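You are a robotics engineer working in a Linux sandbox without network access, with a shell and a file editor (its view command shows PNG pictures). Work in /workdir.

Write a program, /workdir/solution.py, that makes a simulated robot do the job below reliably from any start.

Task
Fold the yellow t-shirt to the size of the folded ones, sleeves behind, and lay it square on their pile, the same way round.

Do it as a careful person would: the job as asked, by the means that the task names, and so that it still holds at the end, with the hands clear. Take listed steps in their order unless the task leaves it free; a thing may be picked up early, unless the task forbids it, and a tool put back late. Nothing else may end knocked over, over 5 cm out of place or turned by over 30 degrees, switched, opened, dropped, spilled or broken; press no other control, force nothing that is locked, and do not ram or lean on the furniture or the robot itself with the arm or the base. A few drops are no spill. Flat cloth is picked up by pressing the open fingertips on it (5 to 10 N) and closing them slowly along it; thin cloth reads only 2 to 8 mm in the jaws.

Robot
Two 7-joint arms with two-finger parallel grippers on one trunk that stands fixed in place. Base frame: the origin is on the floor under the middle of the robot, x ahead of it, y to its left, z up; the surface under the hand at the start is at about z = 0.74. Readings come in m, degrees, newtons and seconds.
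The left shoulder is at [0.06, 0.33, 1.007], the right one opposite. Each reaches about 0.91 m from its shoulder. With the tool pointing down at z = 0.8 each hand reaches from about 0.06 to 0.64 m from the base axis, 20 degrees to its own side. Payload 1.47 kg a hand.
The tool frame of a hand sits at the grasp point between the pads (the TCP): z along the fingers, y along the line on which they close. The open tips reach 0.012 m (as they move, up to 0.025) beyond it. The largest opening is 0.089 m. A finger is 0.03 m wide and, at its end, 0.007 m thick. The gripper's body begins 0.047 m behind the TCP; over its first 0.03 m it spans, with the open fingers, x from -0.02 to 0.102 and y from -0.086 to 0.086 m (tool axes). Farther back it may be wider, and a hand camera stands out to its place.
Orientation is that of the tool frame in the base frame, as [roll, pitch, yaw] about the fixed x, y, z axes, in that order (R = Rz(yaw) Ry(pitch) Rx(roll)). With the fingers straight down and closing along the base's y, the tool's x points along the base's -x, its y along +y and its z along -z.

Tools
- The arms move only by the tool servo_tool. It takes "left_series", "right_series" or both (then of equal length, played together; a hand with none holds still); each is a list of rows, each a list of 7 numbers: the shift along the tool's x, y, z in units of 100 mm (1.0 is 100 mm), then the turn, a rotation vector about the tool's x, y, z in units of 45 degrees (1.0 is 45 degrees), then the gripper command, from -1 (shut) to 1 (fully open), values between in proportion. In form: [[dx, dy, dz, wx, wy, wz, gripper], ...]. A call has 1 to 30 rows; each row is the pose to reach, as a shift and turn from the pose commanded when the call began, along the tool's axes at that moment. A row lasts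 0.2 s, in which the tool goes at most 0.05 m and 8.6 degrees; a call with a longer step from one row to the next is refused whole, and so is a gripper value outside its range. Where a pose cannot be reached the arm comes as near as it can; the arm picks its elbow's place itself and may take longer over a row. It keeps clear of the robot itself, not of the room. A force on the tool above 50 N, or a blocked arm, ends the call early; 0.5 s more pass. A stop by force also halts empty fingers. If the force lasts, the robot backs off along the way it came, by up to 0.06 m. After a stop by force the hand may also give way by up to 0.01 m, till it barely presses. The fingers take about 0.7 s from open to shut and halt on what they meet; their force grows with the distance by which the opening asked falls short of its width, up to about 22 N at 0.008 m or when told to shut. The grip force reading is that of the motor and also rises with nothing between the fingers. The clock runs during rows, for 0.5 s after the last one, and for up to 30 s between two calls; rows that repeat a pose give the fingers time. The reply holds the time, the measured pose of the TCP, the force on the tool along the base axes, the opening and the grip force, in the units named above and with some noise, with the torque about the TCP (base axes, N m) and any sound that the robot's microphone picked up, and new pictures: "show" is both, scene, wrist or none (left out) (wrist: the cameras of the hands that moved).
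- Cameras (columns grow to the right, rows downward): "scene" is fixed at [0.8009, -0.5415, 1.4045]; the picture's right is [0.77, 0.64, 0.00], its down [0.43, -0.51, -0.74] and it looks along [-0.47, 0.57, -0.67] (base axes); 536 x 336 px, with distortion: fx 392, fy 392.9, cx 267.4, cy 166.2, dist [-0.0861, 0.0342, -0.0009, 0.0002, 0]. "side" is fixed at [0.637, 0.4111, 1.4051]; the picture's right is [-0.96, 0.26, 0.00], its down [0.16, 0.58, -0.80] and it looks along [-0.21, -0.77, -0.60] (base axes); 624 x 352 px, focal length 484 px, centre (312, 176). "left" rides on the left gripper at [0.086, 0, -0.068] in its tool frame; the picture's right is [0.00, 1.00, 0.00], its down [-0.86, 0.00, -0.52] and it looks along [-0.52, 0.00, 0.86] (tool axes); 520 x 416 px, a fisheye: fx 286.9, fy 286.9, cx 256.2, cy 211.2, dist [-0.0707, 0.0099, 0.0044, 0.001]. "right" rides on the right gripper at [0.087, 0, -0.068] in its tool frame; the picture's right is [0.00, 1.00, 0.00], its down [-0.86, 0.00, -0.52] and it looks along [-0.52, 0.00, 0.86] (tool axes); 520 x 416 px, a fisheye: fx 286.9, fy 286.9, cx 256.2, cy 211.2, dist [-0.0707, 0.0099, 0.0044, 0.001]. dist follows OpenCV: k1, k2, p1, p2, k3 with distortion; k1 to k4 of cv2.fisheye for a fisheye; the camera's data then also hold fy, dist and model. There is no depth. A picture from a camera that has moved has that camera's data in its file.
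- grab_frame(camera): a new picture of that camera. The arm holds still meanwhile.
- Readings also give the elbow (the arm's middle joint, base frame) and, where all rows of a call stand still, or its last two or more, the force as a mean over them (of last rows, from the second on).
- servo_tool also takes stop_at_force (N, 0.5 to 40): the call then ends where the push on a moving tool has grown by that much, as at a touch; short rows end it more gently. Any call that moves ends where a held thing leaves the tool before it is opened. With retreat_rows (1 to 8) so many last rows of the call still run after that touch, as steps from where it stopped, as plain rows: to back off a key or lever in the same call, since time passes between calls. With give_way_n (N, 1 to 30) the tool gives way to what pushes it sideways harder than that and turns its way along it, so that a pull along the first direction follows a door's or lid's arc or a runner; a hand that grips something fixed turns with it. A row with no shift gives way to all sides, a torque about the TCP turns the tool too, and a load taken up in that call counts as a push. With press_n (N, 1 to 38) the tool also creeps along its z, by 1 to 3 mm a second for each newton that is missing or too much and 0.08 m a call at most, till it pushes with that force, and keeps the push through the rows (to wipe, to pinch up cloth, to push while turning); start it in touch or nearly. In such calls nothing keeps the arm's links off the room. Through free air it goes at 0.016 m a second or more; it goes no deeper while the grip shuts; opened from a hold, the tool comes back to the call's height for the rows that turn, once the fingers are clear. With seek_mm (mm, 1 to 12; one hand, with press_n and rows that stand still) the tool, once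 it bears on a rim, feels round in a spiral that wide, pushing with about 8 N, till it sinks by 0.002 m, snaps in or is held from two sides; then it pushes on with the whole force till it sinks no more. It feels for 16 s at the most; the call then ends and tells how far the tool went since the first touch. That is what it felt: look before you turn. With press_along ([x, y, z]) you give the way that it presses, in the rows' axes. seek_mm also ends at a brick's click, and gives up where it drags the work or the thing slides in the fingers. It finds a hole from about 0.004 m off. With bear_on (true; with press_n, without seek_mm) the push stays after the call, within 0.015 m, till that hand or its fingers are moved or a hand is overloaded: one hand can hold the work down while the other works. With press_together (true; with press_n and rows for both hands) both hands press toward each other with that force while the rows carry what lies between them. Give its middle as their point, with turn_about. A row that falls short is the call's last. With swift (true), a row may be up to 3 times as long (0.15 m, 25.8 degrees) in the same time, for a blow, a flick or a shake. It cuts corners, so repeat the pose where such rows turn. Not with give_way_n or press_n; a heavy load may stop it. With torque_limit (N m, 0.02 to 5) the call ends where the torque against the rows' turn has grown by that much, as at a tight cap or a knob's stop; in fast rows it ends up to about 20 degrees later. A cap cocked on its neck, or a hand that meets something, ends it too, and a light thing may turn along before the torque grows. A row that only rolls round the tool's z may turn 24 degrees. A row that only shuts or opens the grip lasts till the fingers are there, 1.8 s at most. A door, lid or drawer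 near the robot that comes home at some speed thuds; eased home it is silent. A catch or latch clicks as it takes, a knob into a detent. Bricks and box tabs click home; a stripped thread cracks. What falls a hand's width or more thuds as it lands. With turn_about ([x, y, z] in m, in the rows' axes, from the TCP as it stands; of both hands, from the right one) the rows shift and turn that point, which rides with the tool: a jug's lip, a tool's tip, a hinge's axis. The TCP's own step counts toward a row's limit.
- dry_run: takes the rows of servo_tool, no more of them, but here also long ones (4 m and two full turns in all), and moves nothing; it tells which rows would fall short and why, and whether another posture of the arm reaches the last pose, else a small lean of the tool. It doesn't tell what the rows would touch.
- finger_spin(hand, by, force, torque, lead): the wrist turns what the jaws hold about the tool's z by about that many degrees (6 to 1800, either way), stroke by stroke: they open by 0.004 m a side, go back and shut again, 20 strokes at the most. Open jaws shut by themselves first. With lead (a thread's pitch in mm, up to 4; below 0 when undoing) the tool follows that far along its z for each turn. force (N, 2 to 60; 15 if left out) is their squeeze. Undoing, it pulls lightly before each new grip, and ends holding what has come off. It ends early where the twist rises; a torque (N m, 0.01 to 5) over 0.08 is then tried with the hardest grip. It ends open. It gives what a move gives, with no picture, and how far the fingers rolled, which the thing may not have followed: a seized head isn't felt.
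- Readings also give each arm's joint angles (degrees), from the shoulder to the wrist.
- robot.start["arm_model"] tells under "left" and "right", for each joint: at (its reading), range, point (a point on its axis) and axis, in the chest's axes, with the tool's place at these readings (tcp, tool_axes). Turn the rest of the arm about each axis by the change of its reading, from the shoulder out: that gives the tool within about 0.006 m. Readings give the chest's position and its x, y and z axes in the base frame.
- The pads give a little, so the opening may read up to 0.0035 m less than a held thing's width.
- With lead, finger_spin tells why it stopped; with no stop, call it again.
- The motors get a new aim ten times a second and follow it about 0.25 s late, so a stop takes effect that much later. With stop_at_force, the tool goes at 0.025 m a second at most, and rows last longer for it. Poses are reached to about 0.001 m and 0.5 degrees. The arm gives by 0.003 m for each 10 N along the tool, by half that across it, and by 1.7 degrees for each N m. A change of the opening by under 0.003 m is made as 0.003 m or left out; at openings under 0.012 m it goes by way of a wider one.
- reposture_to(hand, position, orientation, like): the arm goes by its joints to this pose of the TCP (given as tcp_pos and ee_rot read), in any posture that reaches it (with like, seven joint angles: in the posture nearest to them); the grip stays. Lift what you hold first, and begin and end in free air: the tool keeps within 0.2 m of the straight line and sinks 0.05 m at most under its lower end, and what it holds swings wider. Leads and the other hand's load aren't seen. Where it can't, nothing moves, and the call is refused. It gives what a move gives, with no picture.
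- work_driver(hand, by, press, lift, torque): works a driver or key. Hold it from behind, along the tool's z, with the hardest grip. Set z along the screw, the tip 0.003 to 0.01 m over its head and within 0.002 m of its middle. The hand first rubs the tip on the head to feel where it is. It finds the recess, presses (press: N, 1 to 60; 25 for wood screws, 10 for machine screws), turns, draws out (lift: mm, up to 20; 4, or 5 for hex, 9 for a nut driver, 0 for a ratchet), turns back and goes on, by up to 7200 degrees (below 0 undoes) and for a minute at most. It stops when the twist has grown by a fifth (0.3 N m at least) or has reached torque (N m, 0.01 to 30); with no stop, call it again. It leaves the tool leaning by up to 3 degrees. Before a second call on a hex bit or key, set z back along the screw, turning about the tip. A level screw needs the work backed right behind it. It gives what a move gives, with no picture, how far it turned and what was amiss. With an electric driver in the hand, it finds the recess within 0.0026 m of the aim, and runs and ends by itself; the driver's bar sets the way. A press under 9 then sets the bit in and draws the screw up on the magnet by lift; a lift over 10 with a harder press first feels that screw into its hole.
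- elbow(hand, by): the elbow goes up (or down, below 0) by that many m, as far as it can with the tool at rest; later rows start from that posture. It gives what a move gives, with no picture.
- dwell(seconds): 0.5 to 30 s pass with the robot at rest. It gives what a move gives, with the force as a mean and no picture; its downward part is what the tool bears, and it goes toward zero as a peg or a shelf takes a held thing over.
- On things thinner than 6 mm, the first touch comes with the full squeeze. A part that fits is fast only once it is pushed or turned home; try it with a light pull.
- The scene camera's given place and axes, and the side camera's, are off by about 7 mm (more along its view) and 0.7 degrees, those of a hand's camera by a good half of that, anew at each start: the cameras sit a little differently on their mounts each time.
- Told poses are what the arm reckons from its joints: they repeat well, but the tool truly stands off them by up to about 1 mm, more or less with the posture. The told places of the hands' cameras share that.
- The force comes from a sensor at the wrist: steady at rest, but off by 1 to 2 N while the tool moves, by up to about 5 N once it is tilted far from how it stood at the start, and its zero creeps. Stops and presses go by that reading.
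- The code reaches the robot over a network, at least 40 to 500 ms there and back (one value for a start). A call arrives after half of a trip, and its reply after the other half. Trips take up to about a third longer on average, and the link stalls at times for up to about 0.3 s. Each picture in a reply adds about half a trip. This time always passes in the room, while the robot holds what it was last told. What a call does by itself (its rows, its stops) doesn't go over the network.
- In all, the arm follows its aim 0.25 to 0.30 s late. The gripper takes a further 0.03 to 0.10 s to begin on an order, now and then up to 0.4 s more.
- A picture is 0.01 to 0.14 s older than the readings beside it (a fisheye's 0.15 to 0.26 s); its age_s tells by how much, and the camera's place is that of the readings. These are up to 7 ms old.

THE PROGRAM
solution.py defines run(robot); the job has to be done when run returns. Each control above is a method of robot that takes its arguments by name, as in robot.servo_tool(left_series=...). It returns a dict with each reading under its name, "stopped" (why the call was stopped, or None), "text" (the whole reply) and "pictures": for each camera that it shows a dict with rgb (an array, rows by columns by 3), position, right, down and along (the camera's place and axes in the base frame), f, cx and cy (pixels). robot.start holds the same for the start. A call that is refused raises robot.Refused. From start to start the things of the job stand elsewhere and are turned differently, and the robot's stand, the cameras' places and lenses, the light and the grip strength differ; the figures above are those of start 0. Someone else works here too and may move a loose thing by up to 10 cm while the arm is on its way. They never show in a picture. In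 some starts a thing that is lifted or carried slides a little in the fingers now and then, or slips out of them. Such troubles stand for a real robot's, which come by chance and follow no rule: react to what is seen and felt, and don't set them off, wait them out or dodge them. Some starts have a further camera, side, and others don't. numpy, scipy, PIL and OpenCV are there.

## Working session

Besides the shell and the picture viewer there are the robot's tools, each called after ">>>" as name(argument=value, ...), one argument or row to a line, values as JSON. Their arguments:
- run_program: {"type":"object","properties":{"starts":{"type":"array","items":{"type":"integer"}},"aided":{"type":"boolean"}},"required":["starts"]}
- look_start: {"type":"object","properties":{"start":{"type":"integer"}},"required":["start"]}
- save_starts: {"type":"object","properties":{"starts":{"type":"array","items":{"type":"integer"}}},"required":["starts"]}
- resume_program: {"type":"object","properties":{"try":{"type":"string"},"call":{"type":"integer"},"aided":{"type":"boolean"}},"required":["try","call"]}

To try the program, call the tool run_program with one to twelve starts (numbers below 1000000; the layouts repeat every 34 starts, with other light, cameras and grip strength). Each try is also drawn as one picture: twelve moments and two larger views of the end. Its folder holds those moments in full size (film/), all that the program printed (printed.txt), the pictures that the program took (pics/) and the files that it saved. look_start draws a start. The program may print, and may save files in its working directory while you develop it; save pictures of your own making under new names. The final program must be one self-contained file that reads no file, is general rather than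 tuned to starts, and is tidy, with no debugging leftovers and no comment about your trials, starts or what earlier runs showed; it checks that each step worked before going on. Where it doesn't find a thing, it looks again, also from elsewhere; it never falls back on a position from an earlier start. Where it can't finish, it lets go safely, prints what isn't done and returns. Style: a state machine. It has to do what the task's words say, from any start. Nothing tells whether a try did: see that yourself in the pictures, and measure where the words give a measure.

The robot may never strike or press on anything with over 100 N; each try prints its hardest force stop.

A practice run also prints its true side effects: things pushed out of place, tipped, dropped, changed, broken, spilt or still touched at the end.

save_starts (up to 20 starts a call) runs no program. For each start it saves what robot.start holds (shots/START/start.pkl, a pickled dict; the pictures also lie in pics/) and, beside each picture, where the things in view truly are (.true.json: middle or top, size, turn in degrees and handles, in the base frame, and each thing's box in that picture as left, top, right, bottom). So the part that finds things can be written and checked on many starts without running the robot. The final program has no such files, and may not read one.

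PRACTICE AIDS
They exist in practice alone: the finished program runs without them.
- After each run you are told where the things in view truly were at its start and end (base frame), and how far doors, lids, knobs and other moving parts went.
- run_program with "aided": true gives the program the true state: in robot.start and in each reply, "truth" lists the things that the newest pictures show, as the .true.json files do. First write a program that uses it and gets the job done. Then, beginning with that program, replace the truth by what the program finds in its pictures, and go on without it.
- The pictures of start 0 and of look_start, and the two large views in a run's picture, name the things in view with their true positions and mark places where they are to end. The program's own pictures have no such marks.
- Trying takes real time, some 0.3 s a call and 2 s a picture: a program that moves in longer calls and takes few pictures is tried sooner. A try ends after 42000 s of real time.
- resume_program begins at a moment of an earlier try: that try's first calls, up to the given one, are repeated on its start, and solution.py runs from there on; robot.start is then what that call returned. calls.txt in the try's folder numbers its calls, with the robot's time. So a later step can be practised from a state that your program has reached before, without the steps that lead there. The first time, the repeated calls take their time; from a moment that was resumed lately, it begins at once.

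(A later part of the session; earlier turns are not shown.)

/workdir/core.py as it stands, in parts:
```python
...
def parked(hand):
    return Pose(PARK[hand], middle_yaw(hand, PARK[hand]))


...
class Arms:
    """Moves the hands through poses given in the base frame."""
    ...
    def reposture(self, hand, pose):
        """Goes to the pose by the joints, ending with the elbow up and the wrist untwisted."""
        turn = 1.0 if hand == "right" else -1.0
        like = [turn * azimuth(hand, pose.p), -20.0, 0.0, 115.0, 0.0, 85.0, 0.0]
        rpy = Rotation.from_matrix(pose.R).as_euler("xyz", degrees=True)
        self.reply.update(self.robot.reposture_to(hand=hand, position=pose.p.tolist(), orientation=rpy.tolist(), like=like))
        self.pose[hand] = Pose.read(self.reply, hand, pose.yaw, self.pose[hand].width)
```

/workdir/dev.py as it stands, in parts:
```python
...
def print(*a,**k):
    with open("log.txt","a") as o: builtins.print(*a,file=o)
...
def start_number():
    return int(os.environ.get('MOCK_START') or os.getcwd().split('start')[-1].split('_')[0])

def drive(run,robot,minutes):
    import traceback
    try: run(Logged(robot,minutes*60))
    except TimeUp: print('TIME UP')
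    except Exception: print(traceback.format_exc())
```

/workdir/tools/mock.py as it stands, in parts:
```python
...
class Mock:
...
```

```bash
    job, state, visits = Job(robot), "survey", dict.fromkeys(TRIES, 0)
    try:
        while state:
            visits[state] += 1
            if visits[state] > TRIES[state]:
                raise Unfinished(f"the step {state} did not work")
            print("STATE", state)
            try:
                state = getattr(job, state)()
            except (Trouble, robot.Refused) as trouble:
                print(f"TROUBLE {state}: {trouble}")
                job.lower()
                state = AFTER_TROUBLE.get(state, state)
    except Unfinished as reason:
        job.lower()
        print(f"The shirt is not folded on the pile: {reason}.")
E
sed -i 's/^SHOULDER = /SIDE = {"left": 1, "right": -1}\nSHOULDER = /' core.py
python3 - <<'E'
s=open('/workdir/tools/mock.py').read()
a=s.index("    def released(s,hs):");b=s.index("    def pic(s,c):")
s=s[:a]+'''    def released(s,hs):
        tips=[s.tip(h)[:2] for h in hs]
        if len(hs)==2 and s.stage in('heap','s1','flat','turned') :
            mid=(tips[0]+tips[1])/2;f=Frame(mid,core.heading(tips[0]-tips[1])-90)
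            if f.u@(s.top-mid)<0: f=Frame(mid,f.angle+180)
            if s.stage=='heap': s.fr,s.stage,s.shape=f,'s1',SH['s1']
            elif f.u[0]>-.7: s.fr,s.stage,s.shape=Frame(f.place([-.015,0]),f.angle),'turned',np.array([[0,.156],[.2,.15],[.25,.18],[.31,.1],[.31,-.1],[.25,-.18],[.2,-.15],[0,-.156]])
            else: s.fr,s.stage,s.shape=Frame(f.place([-.015,0]),f.angle),'flat',along_outline(SHIRT,.005)
        elif len(hs)==2 and s.stage=='side': s.stage='packet';s.shape=rect(.21,.432,-.092,.092)
        elif s.stage in('flat','side'):
            u,v=s.fr.local(s.grab[hs[0]]);s.stage='side';m=(s.shape[:,1]*np.sign(v)>.092);s.shape[m,1]=np.sign(v)*.092
        else: s.stage='placed';s.fr=s.pile;s.shape=rect(-.11,.11,-.092,.092)
        s.grab={}
'''+s[b:]
s=s.replace("        if s.stage=='placed': draw","        if s.stage=='turned': draw(s.fr.place(rect(.016,.019,-.15,.15)),z,DARK)\n        if s.stage=='placed': draw")
s=s.replace("                if rel: s.released(rel)\n","                if rel: s.released(rel)\n                if s.grab and s.p['left'][2]>1.15: s.top=(s.p['left'][:2]+s.p['right'][:2])/2\n")
s=s.replace("h+'_grasp_force':0}","h+'_grasp_force':0,h+'_joint angles':[0]*7}")
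s=s.replace("floor=.812 if s.stage=='placed' else .7415","floor=.7415")
s=s.replace("    def dry_run(s,**k): return {'text':s.run(k,True) or 'every row is in reach','stopped':None}\n    def servo_tool(s,**k):\n",
'''    real=None
    def poses(s,k):
        W={}
        for h in HANDS:
            q=s.rd(h,s.p[h],s.R[h],s.yaw[h]);q.width=s.w[h];W[h]=[q]
            for r in k.get(h+'_series') or []:
                q=s.rd(h,s.p[h]+s.R[h]@np.array(r[:3])/10,s.R[h]@Rot.from_rotvec(np.array(r[3:6])*45,degrees=True).as_matrix(),q.yaw);q.width=(r[6]+1)*.0444;W[h].append(q)
        return W
    def ask(s,W):
        A=s.real;paths=A.fill(W,.4,100.)
        return A.robot.dry_run(**{h+'_series':A.rows(h,p[:30]) for h,p in paths.items()})['text']
    def dry_run(s,**k):
        if s.real:
            try: t=s.ask({h:w[1:] for h,w in s.poses(k).items()})
            except s.real.robot.Refused as e: t='REFUSED fall short '+str(e)
            return {'text':t,'stopped':None}
        return {'text':s.run(k,True) or 'every row is in reach','stopped':None}
    def servo_tool(s,**k):
        if s.real and s.t>8 and not k.get('stop_at_force'):
            t=s.ask({h:[w[0]]+w[1::2]+w[-1:] for h,w in s.poses(k).items()})
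            if 'fall short' in t: open('log.txt','a').write('MOVE '+t[:260]+'\\n')
''')
open('/workdir/tools/mock.py','w').write(s)
E
cat > solution.py <<'E'
import sys;sys.path.insert(0,'/workdir')
import job,dev
V={}
def run(robot):
    n=dev.start_number();job.P.update(V.get(n,{}));dev.print(V.get(n))
    dev.drive(job.run,robot,100)
E
time python3 tools/mock.py 0 && grep -v "^#" /tmp/mock/log.txt | cut -c1-200
```

```text
0 placed 139
=== start 0
None
STATE survey
pile [0.679  0.2622] 31.0 [0.222  0.1858] 0.8021
edge 0.364
STATE assess
assess fit 0.3 [ 0.704 -0.106] -164 print False hem None area 0.0342
STATE spread
lay [ 0.409 -0.09 ] 0.0 0.42 {'left': 90, 'right': -270}
pinch {'left': ([0.611, -0.06], 31, 121, 0, 0), 'right': ([0.724, -0.253], -127, -217, 0, 0)}
taut 0.284
STATE assess
assess fit 0.62 [ 0.681 -0.084] 169 print True hem (array([ 0.671, -0.092]), -191) area 0.0995
STATE lay_by_hem
lay [ 0.564 -0.015] -90.0 0.25 {'left': 180, 'right': -180}
pinch {'left': ([0.672, 0.043], 169, 259, 2, 4), 'right': ([0.626, -0.213], 169, -101, 0, 4)}
taut 0.281
STATE assess
assess fit 0.66 [ 0.716 -0.141] -180 print False hem (array([0.565, 0.013]), -90) area 0.0974
STATE lay_by_hem
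lay [ 0.762 -0.054] 195.0 0.435 {'left': 105, 'right': -255}
pinch {'left': ([0.42, -0.009], -90, 180, 0, 4), 'right': ([0.71, -0.008], -90, -180, -8, 4)}
taut 0.29
STATE assess
assess fit 1.0 [ 0.791 -0.046] -165 print False hem (array([ 0.791, -0.046]), -165) area 0.1452
STATE fold_side
strip [-0.003 -0.235] [0.434 0.235]
flap -1 0.323 0.235
fold 22
pinch {'left': ([0.425, 0.072], -75, 195, 0, 3)}
STATE fold_side
strip [-0.003 -0.094] [0.434 0.235]
flap 1 0.324 0.235
fold 22
pinch {'right': ([0.532, -0.33], 105, -165, 0, 3)}
STATE fold_side
strip [-0.003 -0.094] [0.434 0.094]
STATE fold_hem
fold 22
pinch {'left': ([0.746, 0.012], -150, 300, 20, 4), 'right': ([0.782, -0.114], 165, -285, 18, -6)}
STATE carry
pile [0.679 0.262] 31.0 [0.2217 0.1854] 0.8024
packet [0.221 0.183] [ 0.211 -0.091] [0.432 0.092]
carry 0.071 0.069 25 [48. 51.] [16. 21.]
pinch {'left': ([0.54, -0.041], -165, 285, 10, 6), 'right': ([0.576, -0.175], -165, -255, 10, 6)}
STATE check
result [-0.    -0.001] [0.    0.001] (0.1, array([0.222, 0.186]))
real	0m6.540s
user	0m6.462s
sys	0m0.236s
```

```bash
cd /workdir && cp solution.py tools/drv.py && cat > tools/dryall.py <<'E'
import sys,os,importlib,traceback;sys.path[:0]=['/workdir','/workdir/tools']
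import core,dev,mock
def run(robot):
    k=dev.start_number();A=core.Arms(robot)
    for h in core.HANDS: A.reposture(h,core.parked(h))
    for n in range(k,34,12):
        os.environ['MOCK_START']=str(n);dev.print('=== start',n);sys.modules.pop('job',None)
        import job
        m=mock.Mock(n);m.real=A;dev.drive(job.run,m,20);dev.print('END',m.stage)
E
cp tools/dryall.py solution.py
```

```text
(no output)
```

>>> run_program(
  starts=[0,1,2,3,4,5,6,7,8,9,10,11],
  aided=true,
)

```text
start 0: the program ran to its end; ended at 50 s after 189 calls; force stops 0; side effects: none; picture: runs/009_start0/film.png
truly, at the start (base frame, m): yellow t-shirt middle [0.635, -0.174, 0.766], its own corners (two of the hem, then the upper outer ends) [[0.653, -0.18, 0.741], [0.618, -0.123, 0.741], [0.596, -0.088, 0.745], [0.703, -0.246, 0.741]], the middle of its top edge [0.633, -0.059, 0.741], 24% lying open; folded teal t-shirt middle [0.679, 0.262, 0.792], turned -59.0 degrees
truly, at the end (base frame, m): yellow t-shirt middle [0.635, -0.174, 0.766], its own corners (two of the hem, then the upper outer ends) [[0.653, -0.18, 0.741], [0.618, -0.123, 0.741], [0.596, -0.088, 0.745], [0.703, -0.246, 0.741]], the middle of its top edge [0.633, -0.059, 0.741], 24% lying open

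start 1: the program ran to its end; ended at 52 s after 185 calls; force stops 0; side effects: none; picture: runs/009_start1/film.png
truly, at the start (base frame, m): yellow t-shirt middle [0.471, -0.211, 0.766], its own corners (two of the hem, then the upper outer ends) [[0.488, -0.219, 0.741], [0.459, -0.159, 0.741], [0.441, -0.121, 0.745], [0.53, -0.29, 0.741]], the middle of its top edge [0.481, -0.096, 0.741], 24% lying open; folded teal t-shirt middle [0.505, 0.253, 0.792], turned -72.0 degrees; folded cream t-shirt middle [0.504, 0.252, 0.771], turned -71.0 degrees; folded blue t-shirt middle [0.512, 0.251, 0.75], turned -73.0 degrees; caddy stopper middle [0.43, -0.66, 0.75], turned -90.0 degrees
truly, at the end (base frame, m): yellow t-shirt middle [0.471, -0.211, 0.766], its own corners (two of the hem, then the upper outer ends) [[0.488, -0.219, 0.741], [0.459, -0.159, 0.741], [0.441, -0.121, 0.745], [0.53, -0.29, 0.741]], the middle of its top edge [0.481, -0.096, 0.741], 24% lying open; porcelain jug middle [0.326, -0.737, 0.774], turned -130.0 degrees; caddy stopper middle [0.43, -0.66, 0.75], turned -90.0 degrees

start 2: the program ran to its end; ended at 76 s after 189 calls; force stops 0; side effects: none; picture: runs/009_start2/film.png
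truly, at the start (base frame, m): yellow t-shirt middle [0.647, -0.276, 0.766], its own corners (two of the hem, then the upper outer ends) [[0.665, -0.282, 0.741], [0.628, -0.226, 0.741], [0.605, -0.191, 0.745], [0.716, -0.346, 0.741]], the middle of its top edge [0.641, -0.161, 0.741], 24% lying open; folded teal t-shirt middle [0.554, 0.166, 0.792], turned -68.0 degrees; folded cream t-shirt middle [0.553, 0.161, 0.771], turned -67.0 degrees; folded blue t-shirt middle [0.561, 0.161, 0.75], turned -69.0 degrees
truly, at the end (base frame, m): yellow t-shirt middle [0.647, -0.276, 0.766], its own corners (two of the hem, then the upper outer ends) [[0.665, -0.282, 0.741], [0.628, -0.226, 0.741], [0.605, -0.191, 0.745], [0.716, -0.346, 0.741]], the middle of its top edge [0.641, -0.161, 0.741], 24% lying open

start 3: the program ran to its end; ended at 95 s after 187 calls; force stops 0; side effects: none; picture: runs/009_start3/film.png
truly, at the start (base frame, m): yellow t-shirt middle [0.558, -0.082, 0.766], its own corners (two of the hem, then the upper outer ends) [[0.577, -0.086, 0.741], [0.536, -0.034, 0.741], [0.509, -0.001, 0.745], [0.633, -0.146, 0.741]], the middle of its top edge [0.543, 0.032, 0.741], 24% lying open; folded teal t-shirt middle [0.565, 0.345, 0.792], turned -113.0 degrees; folded cream t-shirt middle [0.562, 0.347, 0.771], turned -112.0 degrees; caddy stopper middle [0.43, -0.56, 0.75], turned -90.0 degrees; folded blue t-shirt middle [0.565, 0.341, 0.75], turned -114.0 degrees
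truly, at the end (base frame, m): yellow t-shirt middle [0.558, -0.082, 0.766], its own corners (two of the hem, then the upper outer ends) [[0.577, -0.086, 0.741], [0.536, -0.034, 0.741], [0.509, -0.001, 0.745], [0.633, -0.146, 0.741]], the middle of its top edge [0.543, 0.032, 0.741], 24% lying open; porcelain jug middle [0.326, -0.637, 0.774], turned -130.0 degrees; caddy stopper middle [0.43, -0.56, 0.75], turned -90.0 degrees; small tea caddy middle [0.32, -0.725, 0.77], turned -90.0 degrees; small tea cup middle [0.435, -0.64, 0.758], turned -90.0 degrees

start 4: the program ran to its end; ended at 73 s after 187 calls; force stops 0; side effects: none; picture: runs/009_start4/film.png
truly, at the start (base frame, m): yellow t-shirt middle [0.656, -0.154, 0.766], its own corners (two of the hem, then the upper outer ends) [[0.673, -0.162, 0.741], [0.641, -0.103, 0.741], [0.62, -0.066, 0.745], [0.72, -0.23, 0.741]], the middle of its top edge [0.659, -0.039, 0.741], 24% lying open; folded teal t-shirt middle [0.563, 0.226, 0.792], turned -111.0 degrees; folded cream t-shirt middle [0.56, 0.226, 0.771], turned -110.0 degrees; folded blue t-shirt middle [0.564, 0.22, 0.75], turned -112.0 degrees
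truly, at the end (base frame, m): yellow t-shirt middle [0.656, -0.154, 0.766], its own corners (two of the hem, then the upper outer ends) [[0.673, -0.162, 0.741], [0.641, -0.103, 0.741], [0.62, -0.066, 0.745], [0.72, -0.23, 0.741]], the middle of its top edge [0.659, -0.039, 0.741], 24% lying open

start 5: the program ran to its end; ended at 32 s after 187 calls; force stops 0; side effects: none; picture: runs/009_start5/film.png
truly, at the start (base frame, m): yellow t-shirt middle [0.615, -0.118, 0.766], its own corners (two of the hem, then the upper outer ends) [[0.631, -0.128, 0.741], [0.608, -0.065, 0.741], [0.593, -0.026, 0.745], [0.667, -0.202, 0.741]], the middle of its top edge [0.635, -0.005, 0.741], 24% lying open; folded teal t-shirt middle [0.48, 0.294, 0.792], turned -81.0 degrees; folded cream t-shirt middle [0.48, 0.299, 0.771], turned -80.0 degrees; folded blue t-shirt middle [0.488, 0.294, 0.75], turned -83.0 degrees
truly, at the end (base frame, m): yellow t-shirt middle [0.615, -0.118, 0.766], its own corners (two of the hem, then the upper outer ends) [[0.631, -0.128, 0.741], [0.608, -0.065, 0.741], [0.593, -0.026, 0.745], [0.667, -0.202, 0.741]], the middle of its top edge [0.635, -0.005, 0.741], 24% lying open; porcelain jug middle [0.376, -0.687, 0.774], turned -130.0 degrees; folded teal t-shirt middle [0.48, 0.294, 0.792], turned -81.0 degrees

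start 6: the program ran to its end; ended at 66 s after 187 calls; force stops 0; side effects: none; picture: runs/009_start6/film.png
truly, at the start (base frame, m): yellow t-shirt middle [0.614, -0.045, 0.766], its own corners (two of the hem, then the upper outer ends) [[0.63, -0.056, 0.741], [0.611, 0.008, 0.741], [0.598, 0.048, 0.745], [0.66, -0.133, 0.741]], the middle of its top edge [0.642, 0.066, 0.741], 24% lying open; folded teal t-shirt middle [0.58, 0.321, 0.792], turned -105.0 degrees; folded cream t-shirt middle [0.577, 0.316, 0.771], turned -104.0 degrees; folded blue t-shirt middle [0.582, 0.311, 0.75], turned -107.0 degrees
truly, at the end (base frame, m): yellow t-shirt middle [0.614, -0.045, 0.766], its own corners (two of the hem, then the upper outer ends) [[0.63, -0.056, 0.741], [0.611, 0.008, 0.741], [0.598, 0.048, 0.745], [0.66, -0.133, 0.741]], the middle of its top edge [0.642, 0.066, 0.741], 24% lying open; porcelain jug middle [0.476, -0.587, 0.774], turned -130.0 degrees

start 7: the program ran to its end; ended at 37 s after 185 calls; force stops 0; side effects: none; picture: runs/009_start7/film.png
truly, at the start (base frame, m): yellow t-shirt middle [0.615, -0.16, 0.766], its own corners (two of the hem, then the upper outer ends) [[0.634, -0.164, 0.741], [0.592, -0.112, 0.741], [0.566, -0.079, 0.745], [0.691, -0.224, 0.741]], the middle of its top edge [0.599, -0.046, 0.741], 24% lying open; folded teal t-shirt middle [0.595, 0.185, 0.792], turned -93.0 degrees; folded cream t-shirt middle [0.594, 0.183, 0.771], turned -92.0 degrees; folded blue t-shirt middle [0.599, 0.175, 0.75], turned -95.0 degrees
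truly, at the end (base frame, m): yellow t-shirt middle [0.615, -0.16, 0.766], its own corners (two of the hem, then the upper outer ends) [[0.634, -0.164, 0.741], [0.592, -0.112, 0.741], [0.566, -0.079, 0.745], [0.691, -0.224, 0.741]], the middle of its top edge [0.599, -0.046, 0.741], 24% lying open; porcelain jug middle [0.376, -0.687, 0.774], turned -130.0 degrees

start 8: the program ran to its end; ended at 82 s after 185 calls; force stops 0; side effects: none; picture: runs/009_start8/film.png
truly, at the start (base frame, m): yellow t-shirt middle [0.475, -0.199, 0.766], its own corners (two of the hem, then the upper outer ends) [[0.494, -0.204, 0.741], [0.453, -0.151, 0.741], [0.427, -0.117, 0.745], [0.55, -0.264, 0.741]], the middle of its top edge [0.461, -0.085, 0.741], 24% lying open; folded teal t-shirt middle [0.485, 0.18, 0.792], turned -106.0 degrees; caddy stopper middle [0.43, -0.71, 0.75], turned -90.0 degrees; folded cream t-shirt middle [0.483, 0.176, 0.771], turned -105.0 degrees; folded blue t-shirt middle [0.487, 0.171, 0.75], turned -108.0 degrees; bamboo tongs middle [0.53, -0.76, 0.748], turned -102.0 degrees; small tea cup middle [0.435, -0.79, 0.758], turned -90.0 degrees; porcelain jug middle [0.326, -0.787, 0.774], turned -130.0 degrees; leaflet middle [0.739, -0.715, 0.873], turned -90.0 degrees
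truly, at the end (base frame, m): yellow t-shirt middle [0.475, -0.199, 0.766], its own corners (two of the hem, then the upper outer ends) [[0.494, -0.204, 0.741], [0.453, -0.151, 0.741], [0.427, -0.117, 0.745], [0.55, -0.264, 0.741]], the middle of its top edge [0.461, -0.085, 0.741], 24% lying open

start 9: the program ran to its end; ended at 53 s after 186 calls; force stops 0; side effects: none; picture: runs/009_start9/film.png
truly, at the start (base frame, m): yellow t-shirt middle [0.611, -0.02, 0.766], its own corners (two of the hem, then the upper outer ends) [[0.63, -0.024, 0.741], [0.588, 0.028, 0.741], [0.562, 0.061, 0.745], [0.687, -0.084, 0.741]], the middle of its top edge [0.595, 0.094, 0.741], 24% lying open; folded teal t-shirt middle [0.566, 0.305, 0.792], turned -105.0 degrees; folded cream t-shirt middle [0.563, 0.3, 0.771], turned -104.0 degrees; folded blue t-shirt middle [0.568, 0.295, 0.75], turned -106.0 degrees
truly, at the end (base frame, m): yellow t-shirt middle [0.611, -0.02, 0.766], its own corners (two of the hem, then the upper outer ends) [[0.63, -0.024, 0.741], [0.588, 0.028, 0.741], [0.562, 0.061, 0.745], [0.687, -0.084, 0.741]], the middle of its top edge [0.595, 0.094, 0.741], 24% lying open; porcelain jug middle [0.476, -0.587, 0.774], turned -130.0 degrees

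start 10: the program ran to its end; ended at 59 s after 124 calls; force stops 0; side effects: none; picture: runs/009_start10/film.png
truly, at the start (base frame, m): yellow t-shirt middle [0.513, -0.234, 0.766], its own corners (two of the hem, then the upper outer ends) [[0.53, -0.242, 0.741], [0.498, -0.183, 0.741], [0.478, -0.146, 0.745], [0.576, -0.31, 0.741]], the middle of its top edge [0.517, -0.119, 0.741], 24% lying open; folded teal t-shirt middle [0.502, 0.267, 0.792], turned -59.0 degrees; folded cream t-shirt middle [0.5, 0.262, 0.771], turned -58.0 degrees; folded blue t-shirt middle [0.509, 0.26, 0.75], turned -61.0 degrees
truly, at the end (base frame, m): yellow t-shirt middle [0.513, -0.234, 0.766], its own corners (two of the hem, then the upper outer ends) [[0.53, -0.242, 0.741], [0.498, -0.183, 0.741], [0.478, -0.146, 0.745], [0.576, -0.31, 0.741]], the middle of its top edge [0.517, -0.119, 0.741], 24% lying open

start 11: the program ran to its end; ended at 35 s after 127 calls; force stops 0; side effects: none; picture: runs/009_start11/film.png
truly, at the start (base frame, m): yellow t-shirt middle [0.549, -0.008, 0.766], its own corners (two of the hem, then the upper outer ends) [[0.563, -0.021, 0.741], [0.555, 0.046, 0.741], [0.549, 0.087, 0.745], [0.581, -0.101, 0.741]], the middle of its top edge [0.594, 0.098, 0.741], 24% lying open; caddy stopper middle [0.43, -0.56, 0.75], turned -90.0 degrees; folded teal t-shirt middle [0.52, 0.418, 0.792], turned -117.0 degrees; folded cream t-shirt middle [0.517, 0.423, 0.771], turned -115.0 degrees; bamboo tongs middle [0.53, -0.61, 0.748], turned -102.0 degrees; folded blue t-shirt middle [0.52, 0.415, 0.75], turned -118.0 degrees; leaflet middle [0.739, -0.565, 0.873], turned -90.0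 degrees; small tea cup middle [0.435, -0.64, 0.758], turned -90.0 degrees; porcelain jug middle [0.326, -0.637, 0.774], turned -130.0 degrees
truly, at the end (base frame, m): yellow t-shirt middle [0.549, -0.008, 0.766], its own corners (two of the hem, then the upper outer ends) [[0.563, -0.021, 0.741], [0.555, 0.046, 0.741], [0.549, 0.087, 0.745], [0.581, -0.101, 0.741]], the middle of its top edge [0.594, 0.098, 0.741], 24% lying open; porcelain jug middle [0.326, -0.637, 0.774], turned -130.0 degrees; caddy stopper middle [0.43, -0.56, 0.75], turned -90.0 degrees; folded teal t-shirt middle [0.52, 0.418, 0.792], turned -117.0 degrees; small tea caddy middle [0.32, -0.725, 0.77], turned -90.0 degrees; small tea cup middle [0.435, -0.64, 0.758], turned -90.0 degrees; folded cream t-shirt middle [0.517, 0.423, 0.771], turned -115.0 degrees
```

```bash
cd /workdir && ls && wc -l *.py && ls runs runs/009_start0
```

```text
__pycache__
core.py
dev.py
exp.py
job.py
lib.py
old
pics
runs
shots
solution.py
start0
tools
v
vision.py
  242 core.py
   38 dev.py
  106 exp.py
  551 job.py
   82 lib.py
    9 solution.py
  264 vision.py
 1292 total
runs:
003_start1
004_start1
004_start10
004_start8
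005_start0
005_start1
005_start10
005_start14
005_start15
005_start17
005_start20
005_start21
005_start22
005_start24
005_start3
005_start8
006_start1
006_start11
006_start13
006_start14
006_start15
006_start17
006_start20
006_start22
006_start23
006_start3
006_start31
006_start8
007_start0
007_start1
007_start14
007_start17
007_start20
007_start23
007_start26
007_start27
007_start30
007_start31
007_start33
007_start6
008_start0
008_start1
008_start14
008_start17
008_start20
008_start23
008_start26
008_start27
008_start30
008_start31
008_start33
008_start6
009_start0
009_start1
009_start10
009_start11
009_start2
009_start3
009_start4
009_start5
009_start6
009_start7
009_start8
009_start9

runs/009_start0:
calls.txt
film
film.png
log.txt
pics
printed.txt
solution.py
```

```bash
cd /workdir && cat core.py
```

```text
import itertools

import numpy as np
import cv2
from scipy.ndimage import map_coordinates
from scipy.optimize import minimize
from scipy.spatial.transform import Rotation

HANDS = ("left", "right")
SIDE = {"left": 1, "right": -1}
SHOULDER = {"left": np.array([0.06, 0.33, 1.007]), "right": np.array([0.06, -0.33, 1.007])}
PARK = {"left": np.array([0.27, 0.50, 1.13]), "right": np.array([0.27, -0.50, 1.13])}
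WRIST_BACK, WRIST_SIDE, ARM_RANGE = 0.247, 0.076, (0.165, 0.638)
OPEN = 0.089
DOWN = np.diag([-1.0, 1.0, -1.0])
CAMERA_AT = np.array([0.086, 0.0, -0.068])
CAMERA_TILT = 31.2


def unit(v):
    v = np.asarray(v, float)
    return v / (np.linalg.norm(v) + 1e-12)


def heading(v):
    return float(np.degrees(np.arctan2(v[1], v[0])))


def direction(deg):
    return np.array([np.cos(np.radians(deg)), np.sin(np.radians(deg))])


def normal(v):
    return np.array([-v[1], v[0]])


def wrap(deg):
    return (deg + 180.0) % 360.0 - 180.0


def at(xy, z):
    return np.array([xy[0], xy[1], z], float)


def tip_length(width):
    """How far the fingertips reach beyond the TCP at this opening."""
    return np.sqrt(0.055 ** 2 - (width / 2 - 0.009) ** 2) - 0.030


class Pose:
    """A hand's place, its yaw (the heading of the side without the camera), the lean of
    its fingers from the vertical (a level vector, in degrees) and its opening."""

    def __init__(self, p, yaw, lean=(0.0, 0.0), width=OPEN):
        self.p, self.yaw = np.array(p, float), float(yaw)
        self.lean, self.width = np.array(lean, float), float(width)

    @property
    def R(self):
        tilt, turn = (cv2.Rodrigues(np.radians(axis))[0] for axis in ([self.lean[1], -self.lean[0], 0.0], [0.0, 0.0, self.yaw]))
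        return tilt @ turn @ DOWN

    @property
    def tip(self):
        return self.p + self.R[:, 2] * tip_length(self.width)

    def but(self, **changes):
        return Pose(**{"p": self.p, "yaw": self.yaw, "lean": self.lean, "width": self.width, **changes})

    def moved(self, shift):
        return self.but(p=self.p + shift)

    def towards(self, other, f):
        return Pose(self.p + f * (other.p - self.p), self.yaw + f * (other.yaw - self.yaw),
                    self.lean + f * (other.lean - self.lean), other.width)

    @staticmethod
    def read(reply, hand, near_yaw, width):
        R = Rotation.from_euler("xyz", reply[hand + "_ee_rot"], degrees=True).as_matrix()
        lean = unit(R[:2, 2]) * np.degrees(np.arccos(np.clip(-R[2, 2], -1, 1)))
        upright = Pose((0, 0, 0), 0, lean).R @ DOWN
        yaw = heading(-(upright.T @ R)[:2, 0])
        return Pose(reply[hand + "_tcp_pos"], near_yaw + wrap(yaw - near_yaw), lean, width)


def azimuth(hand, p):
    return heading(np.asarray(p)[:2] - SHOULDER[hand][:2])


def middle_yaw(hand, p):
    """The yaw at which the last joint is in the middle of its range."""
    return azimuth(hand, p) + (180.0 if hand == "left" else -180.0)


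def own_yaw(hand, p, yaw):
    middle = middle_yaw(hand, p)
    return middle + wrap(yaw - middle)


def twist(hand, p, yaw):
    """By how many degrees the last joint comes near an end of its range."""
    return max(0.0, abs(yaw - middle_yaw(hand, p)) - 120)


def stretch(hand, pose):
    """The distance from the shoulder to the wrist."""
    axis = pose.R[:, 2]
    v = pose.p - WRIST_BACK * axis - SHOULDER[hand]
    along = v @ axis
    return float(np.hypot(along, np.linalg.norm(v - along * axis) - WRIST_SIDE))


def camera_pose(hand, eye, yaw, tilt):
    """The pose that puts the hand's camera at `eye`, looking `tilt` degrees towards `yaw`."""
    pose = Pose(eye, own_yaw(hand, eye, yaw), direction(yaw) * (tilt - CAMERA_TILT))
    return pose.moved(-pose.R @ CAMERA_AT)


def fingers_at(tip, yaw, lean, width, finger=0):
    """The pose with the lowest point of the fingertips at the height of `tip`, and over it
    the middle between them, or the pad of the finger on the tool's +y or -y side."""
    pose = Pose((0, 0, 0), yaw, lean, width)
    R, reach = pose.R, tip_length(width)
    p = tip - R @ np.array([0.0, finger * width / 2, reach])
    p[2] = tip[2] - R[2, 2] * reach + 0.013 * abs(R[2, 0]) + (width / 2 + 0.006) * abs(R[2, 1])
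    return pose.but(p=p)


def in_range(hand, pose):
    return ARM_RANGE[0] <= stretch(hand, pose) <= ARM_RANGE[1]


def reaching(hand, tip, yaw, lean=(0.0, 0.0), width=0.0):
    """The fingertips at `tip`, leaned as little more to or from the shoulder as the arm's range needs;
    None if there is no such lean."""
    way = direction(azimuth(hand, tip))
    if stretch(hand, fingers_at(tip, yaw, lean, width)) < ARM_RANGE[0]:
        way = -way
    poses = (fingers_at(tip, yaw, np.add(lean, way * angle), width) for angle in range(0, 110, 2))
    return next((pose for pose in poses if in_range(hand, pose) and np.hypot(*pose.lean) <= 75), None)


def parked(hand):
    return Pose(PARK[hand], middle_yaw(hand, PARK[hand]))


def joined(*stations):
    """The hands' ways through these stations, each of which gives a pose for every hand."""
    return {hand: [station[hand] for station in stations] for hand in stations[0]}


class Arms:
    """Moves the hands through poses given in the base frame."""

    def __init__(self, robot):
        self.robot, self.reply = robot, dict(robot.start)
        self.pose = {}
        for hand in HANDS:
            width = self.reply[hand + "_grip_width"]
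            width = 0.0 if width < 0.02 else width
            self.pose[hand] = Pose.read(self.reply, hand, 0.0, width)

    def force(self, hand):
        return np.array(self.reply[hand + "_contact_force"])

    def width(self, hand):
        return self.reply[hand + "_grip_width"]

    def rows(self, hand, poses):
        p0, R0 = self.pose[hand].p, self.pose[hand].R
        return [[*map(float, R0.T @ (q.p - p0) * 10),
                 *map(float, Rotation.from_matrix(R0.T @ q.R).as_rotvec(degrees=True) / 45),
                 float(np.clip(2 * q.width / OPEN - 1, -1, 1))] for q in poses]

    def fill(self, ways, step, turn):
        """Cuts the hands' ways, played together, into rows of at most that step and turn."""
        count = max(len(way) for way in ways.values())
        ways = {h: [self.pose[h]] + way + way[-1:] * (count - len(way)) for h, way in ways.items()}
        steps = np.broadcast_to(step, count)
        paths = {h: [] for h in ways}
        for i in range(count):
            n = 1
            for way in ways.values():
                a, b = way[i], way[i + 1]
                angle = np.hypot(b.yaw - a.yaw, np.linalg.norm(b.lean - a.lean))
                n = max(n, int(np.ceil(max(np.linalg.norm(b.p - a.p) / steps[i], angle / turn))))
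            for h, way in ways.items():
                paths[h] += [way[i].towards(way[i + 1], (k + 1) / n) for k in range(n)]
        return paths

    def blocked(self, ways):
        """Whether the hands could not follow these ways."""
        if any(pose is None for way in ways.values() for pose in way):
            return True
        paths = self.fill(ways, 0.4, 100.0)
        return "fall short" in self.robot.dry_run(**{h + "_series": self.rows(h, path[:30]) for h, path in paths.items()})["text"]

    def move(self, ways, step=0.045, turn=8.0, hold=0, **options):
        """Plays the ways; true if the hands arrived."""
        ways = {h: list(way) if isinstance(way, (list, tuple)) else [way] for h, way in ways.items()}
        if any(pose is None for way in ways.values() for pose in way):
            return False
        paths = {h: path + path[-1:] * hold for h, path in self.fill(ways, step, turn).items()}
        while True:
            part = {h: path[:self.call_length(paths)] for h, path in paths.items()}
            reply = self.robot.servo_tool(**{h + "_series": self.rows(h, path) for h, path in part.items()}, **options)
            self.reply.update({"pictures": {}, **reply})
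            arrived = all([self.note(h, path) for h, path in part.items()]) and not reply["stopped"]
            paths = {h: path[len(part[h]):] for h, path in paths.items()}
            if not arrived or not any(paths.values()):
                return arrived

    def call_length(self, paths):
        """So many rows go into one call: 30 at most, and less than half a turn."""
        for k in range(1, 30):
            if any(k >= len(path) or abs(path[k].yaw - self.pose[h].yaw) > 160 for h, path in paths.items()):
                return k
        return 30

    def note(self, hand, path):
        """Keeps track of the commanded pose; under load it is not the measured one."""
        aim = path[-1]
        here = np.array(self.reply[hand + "_tcp_pos"])
        nearest = min(path[::-1], key=lambda q: np.linalg.norm(q.p - here))
        read = Pose.read(self.reply, hand, nearest.yaw, aim.width)
        arrived = np.linalg.norm(read.p - aim.p) < 0.012 and abs(read.yaw - aim.yaw) < 6
        pressing = arrived and not self.reply["stopped"] and self.force(hand)[2] > 2.5
        self.pose[hand] = aim if pressing else read
        return arrived

    def wound_up(self, hand):
        """Whether the shoulder's joints have drifted far from the posture with the elbow up."""
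        joints = self.reply[hand + "_joint angles"]
        return abs(joints[0]) > 110 or abs(joints[2]) > 45

    def reposture(self, hand, pose):
        """Goes to the pose by the joints, ending with the elbow up and the wrist untwisted."""
        turn = 1.0 if hand == "right" else -1.0
        like = [turn * azimuth(hand, pose.p), -20.0, 0.0, 115.0, 0.0, 85.0, 0.0]
        rpy = Rotation.from_matrix(pose.R).as_euler("xyz", degrees=True)
        self.reply.update(self.robot.reposture_to(hand=hand, position=pose.p.tolist(), orientation=rpy.tolist(), like=like))
        self.pose[hand] = Pose.read(self.reply, hand, pose.yaw, self.pose[hand].width)
```

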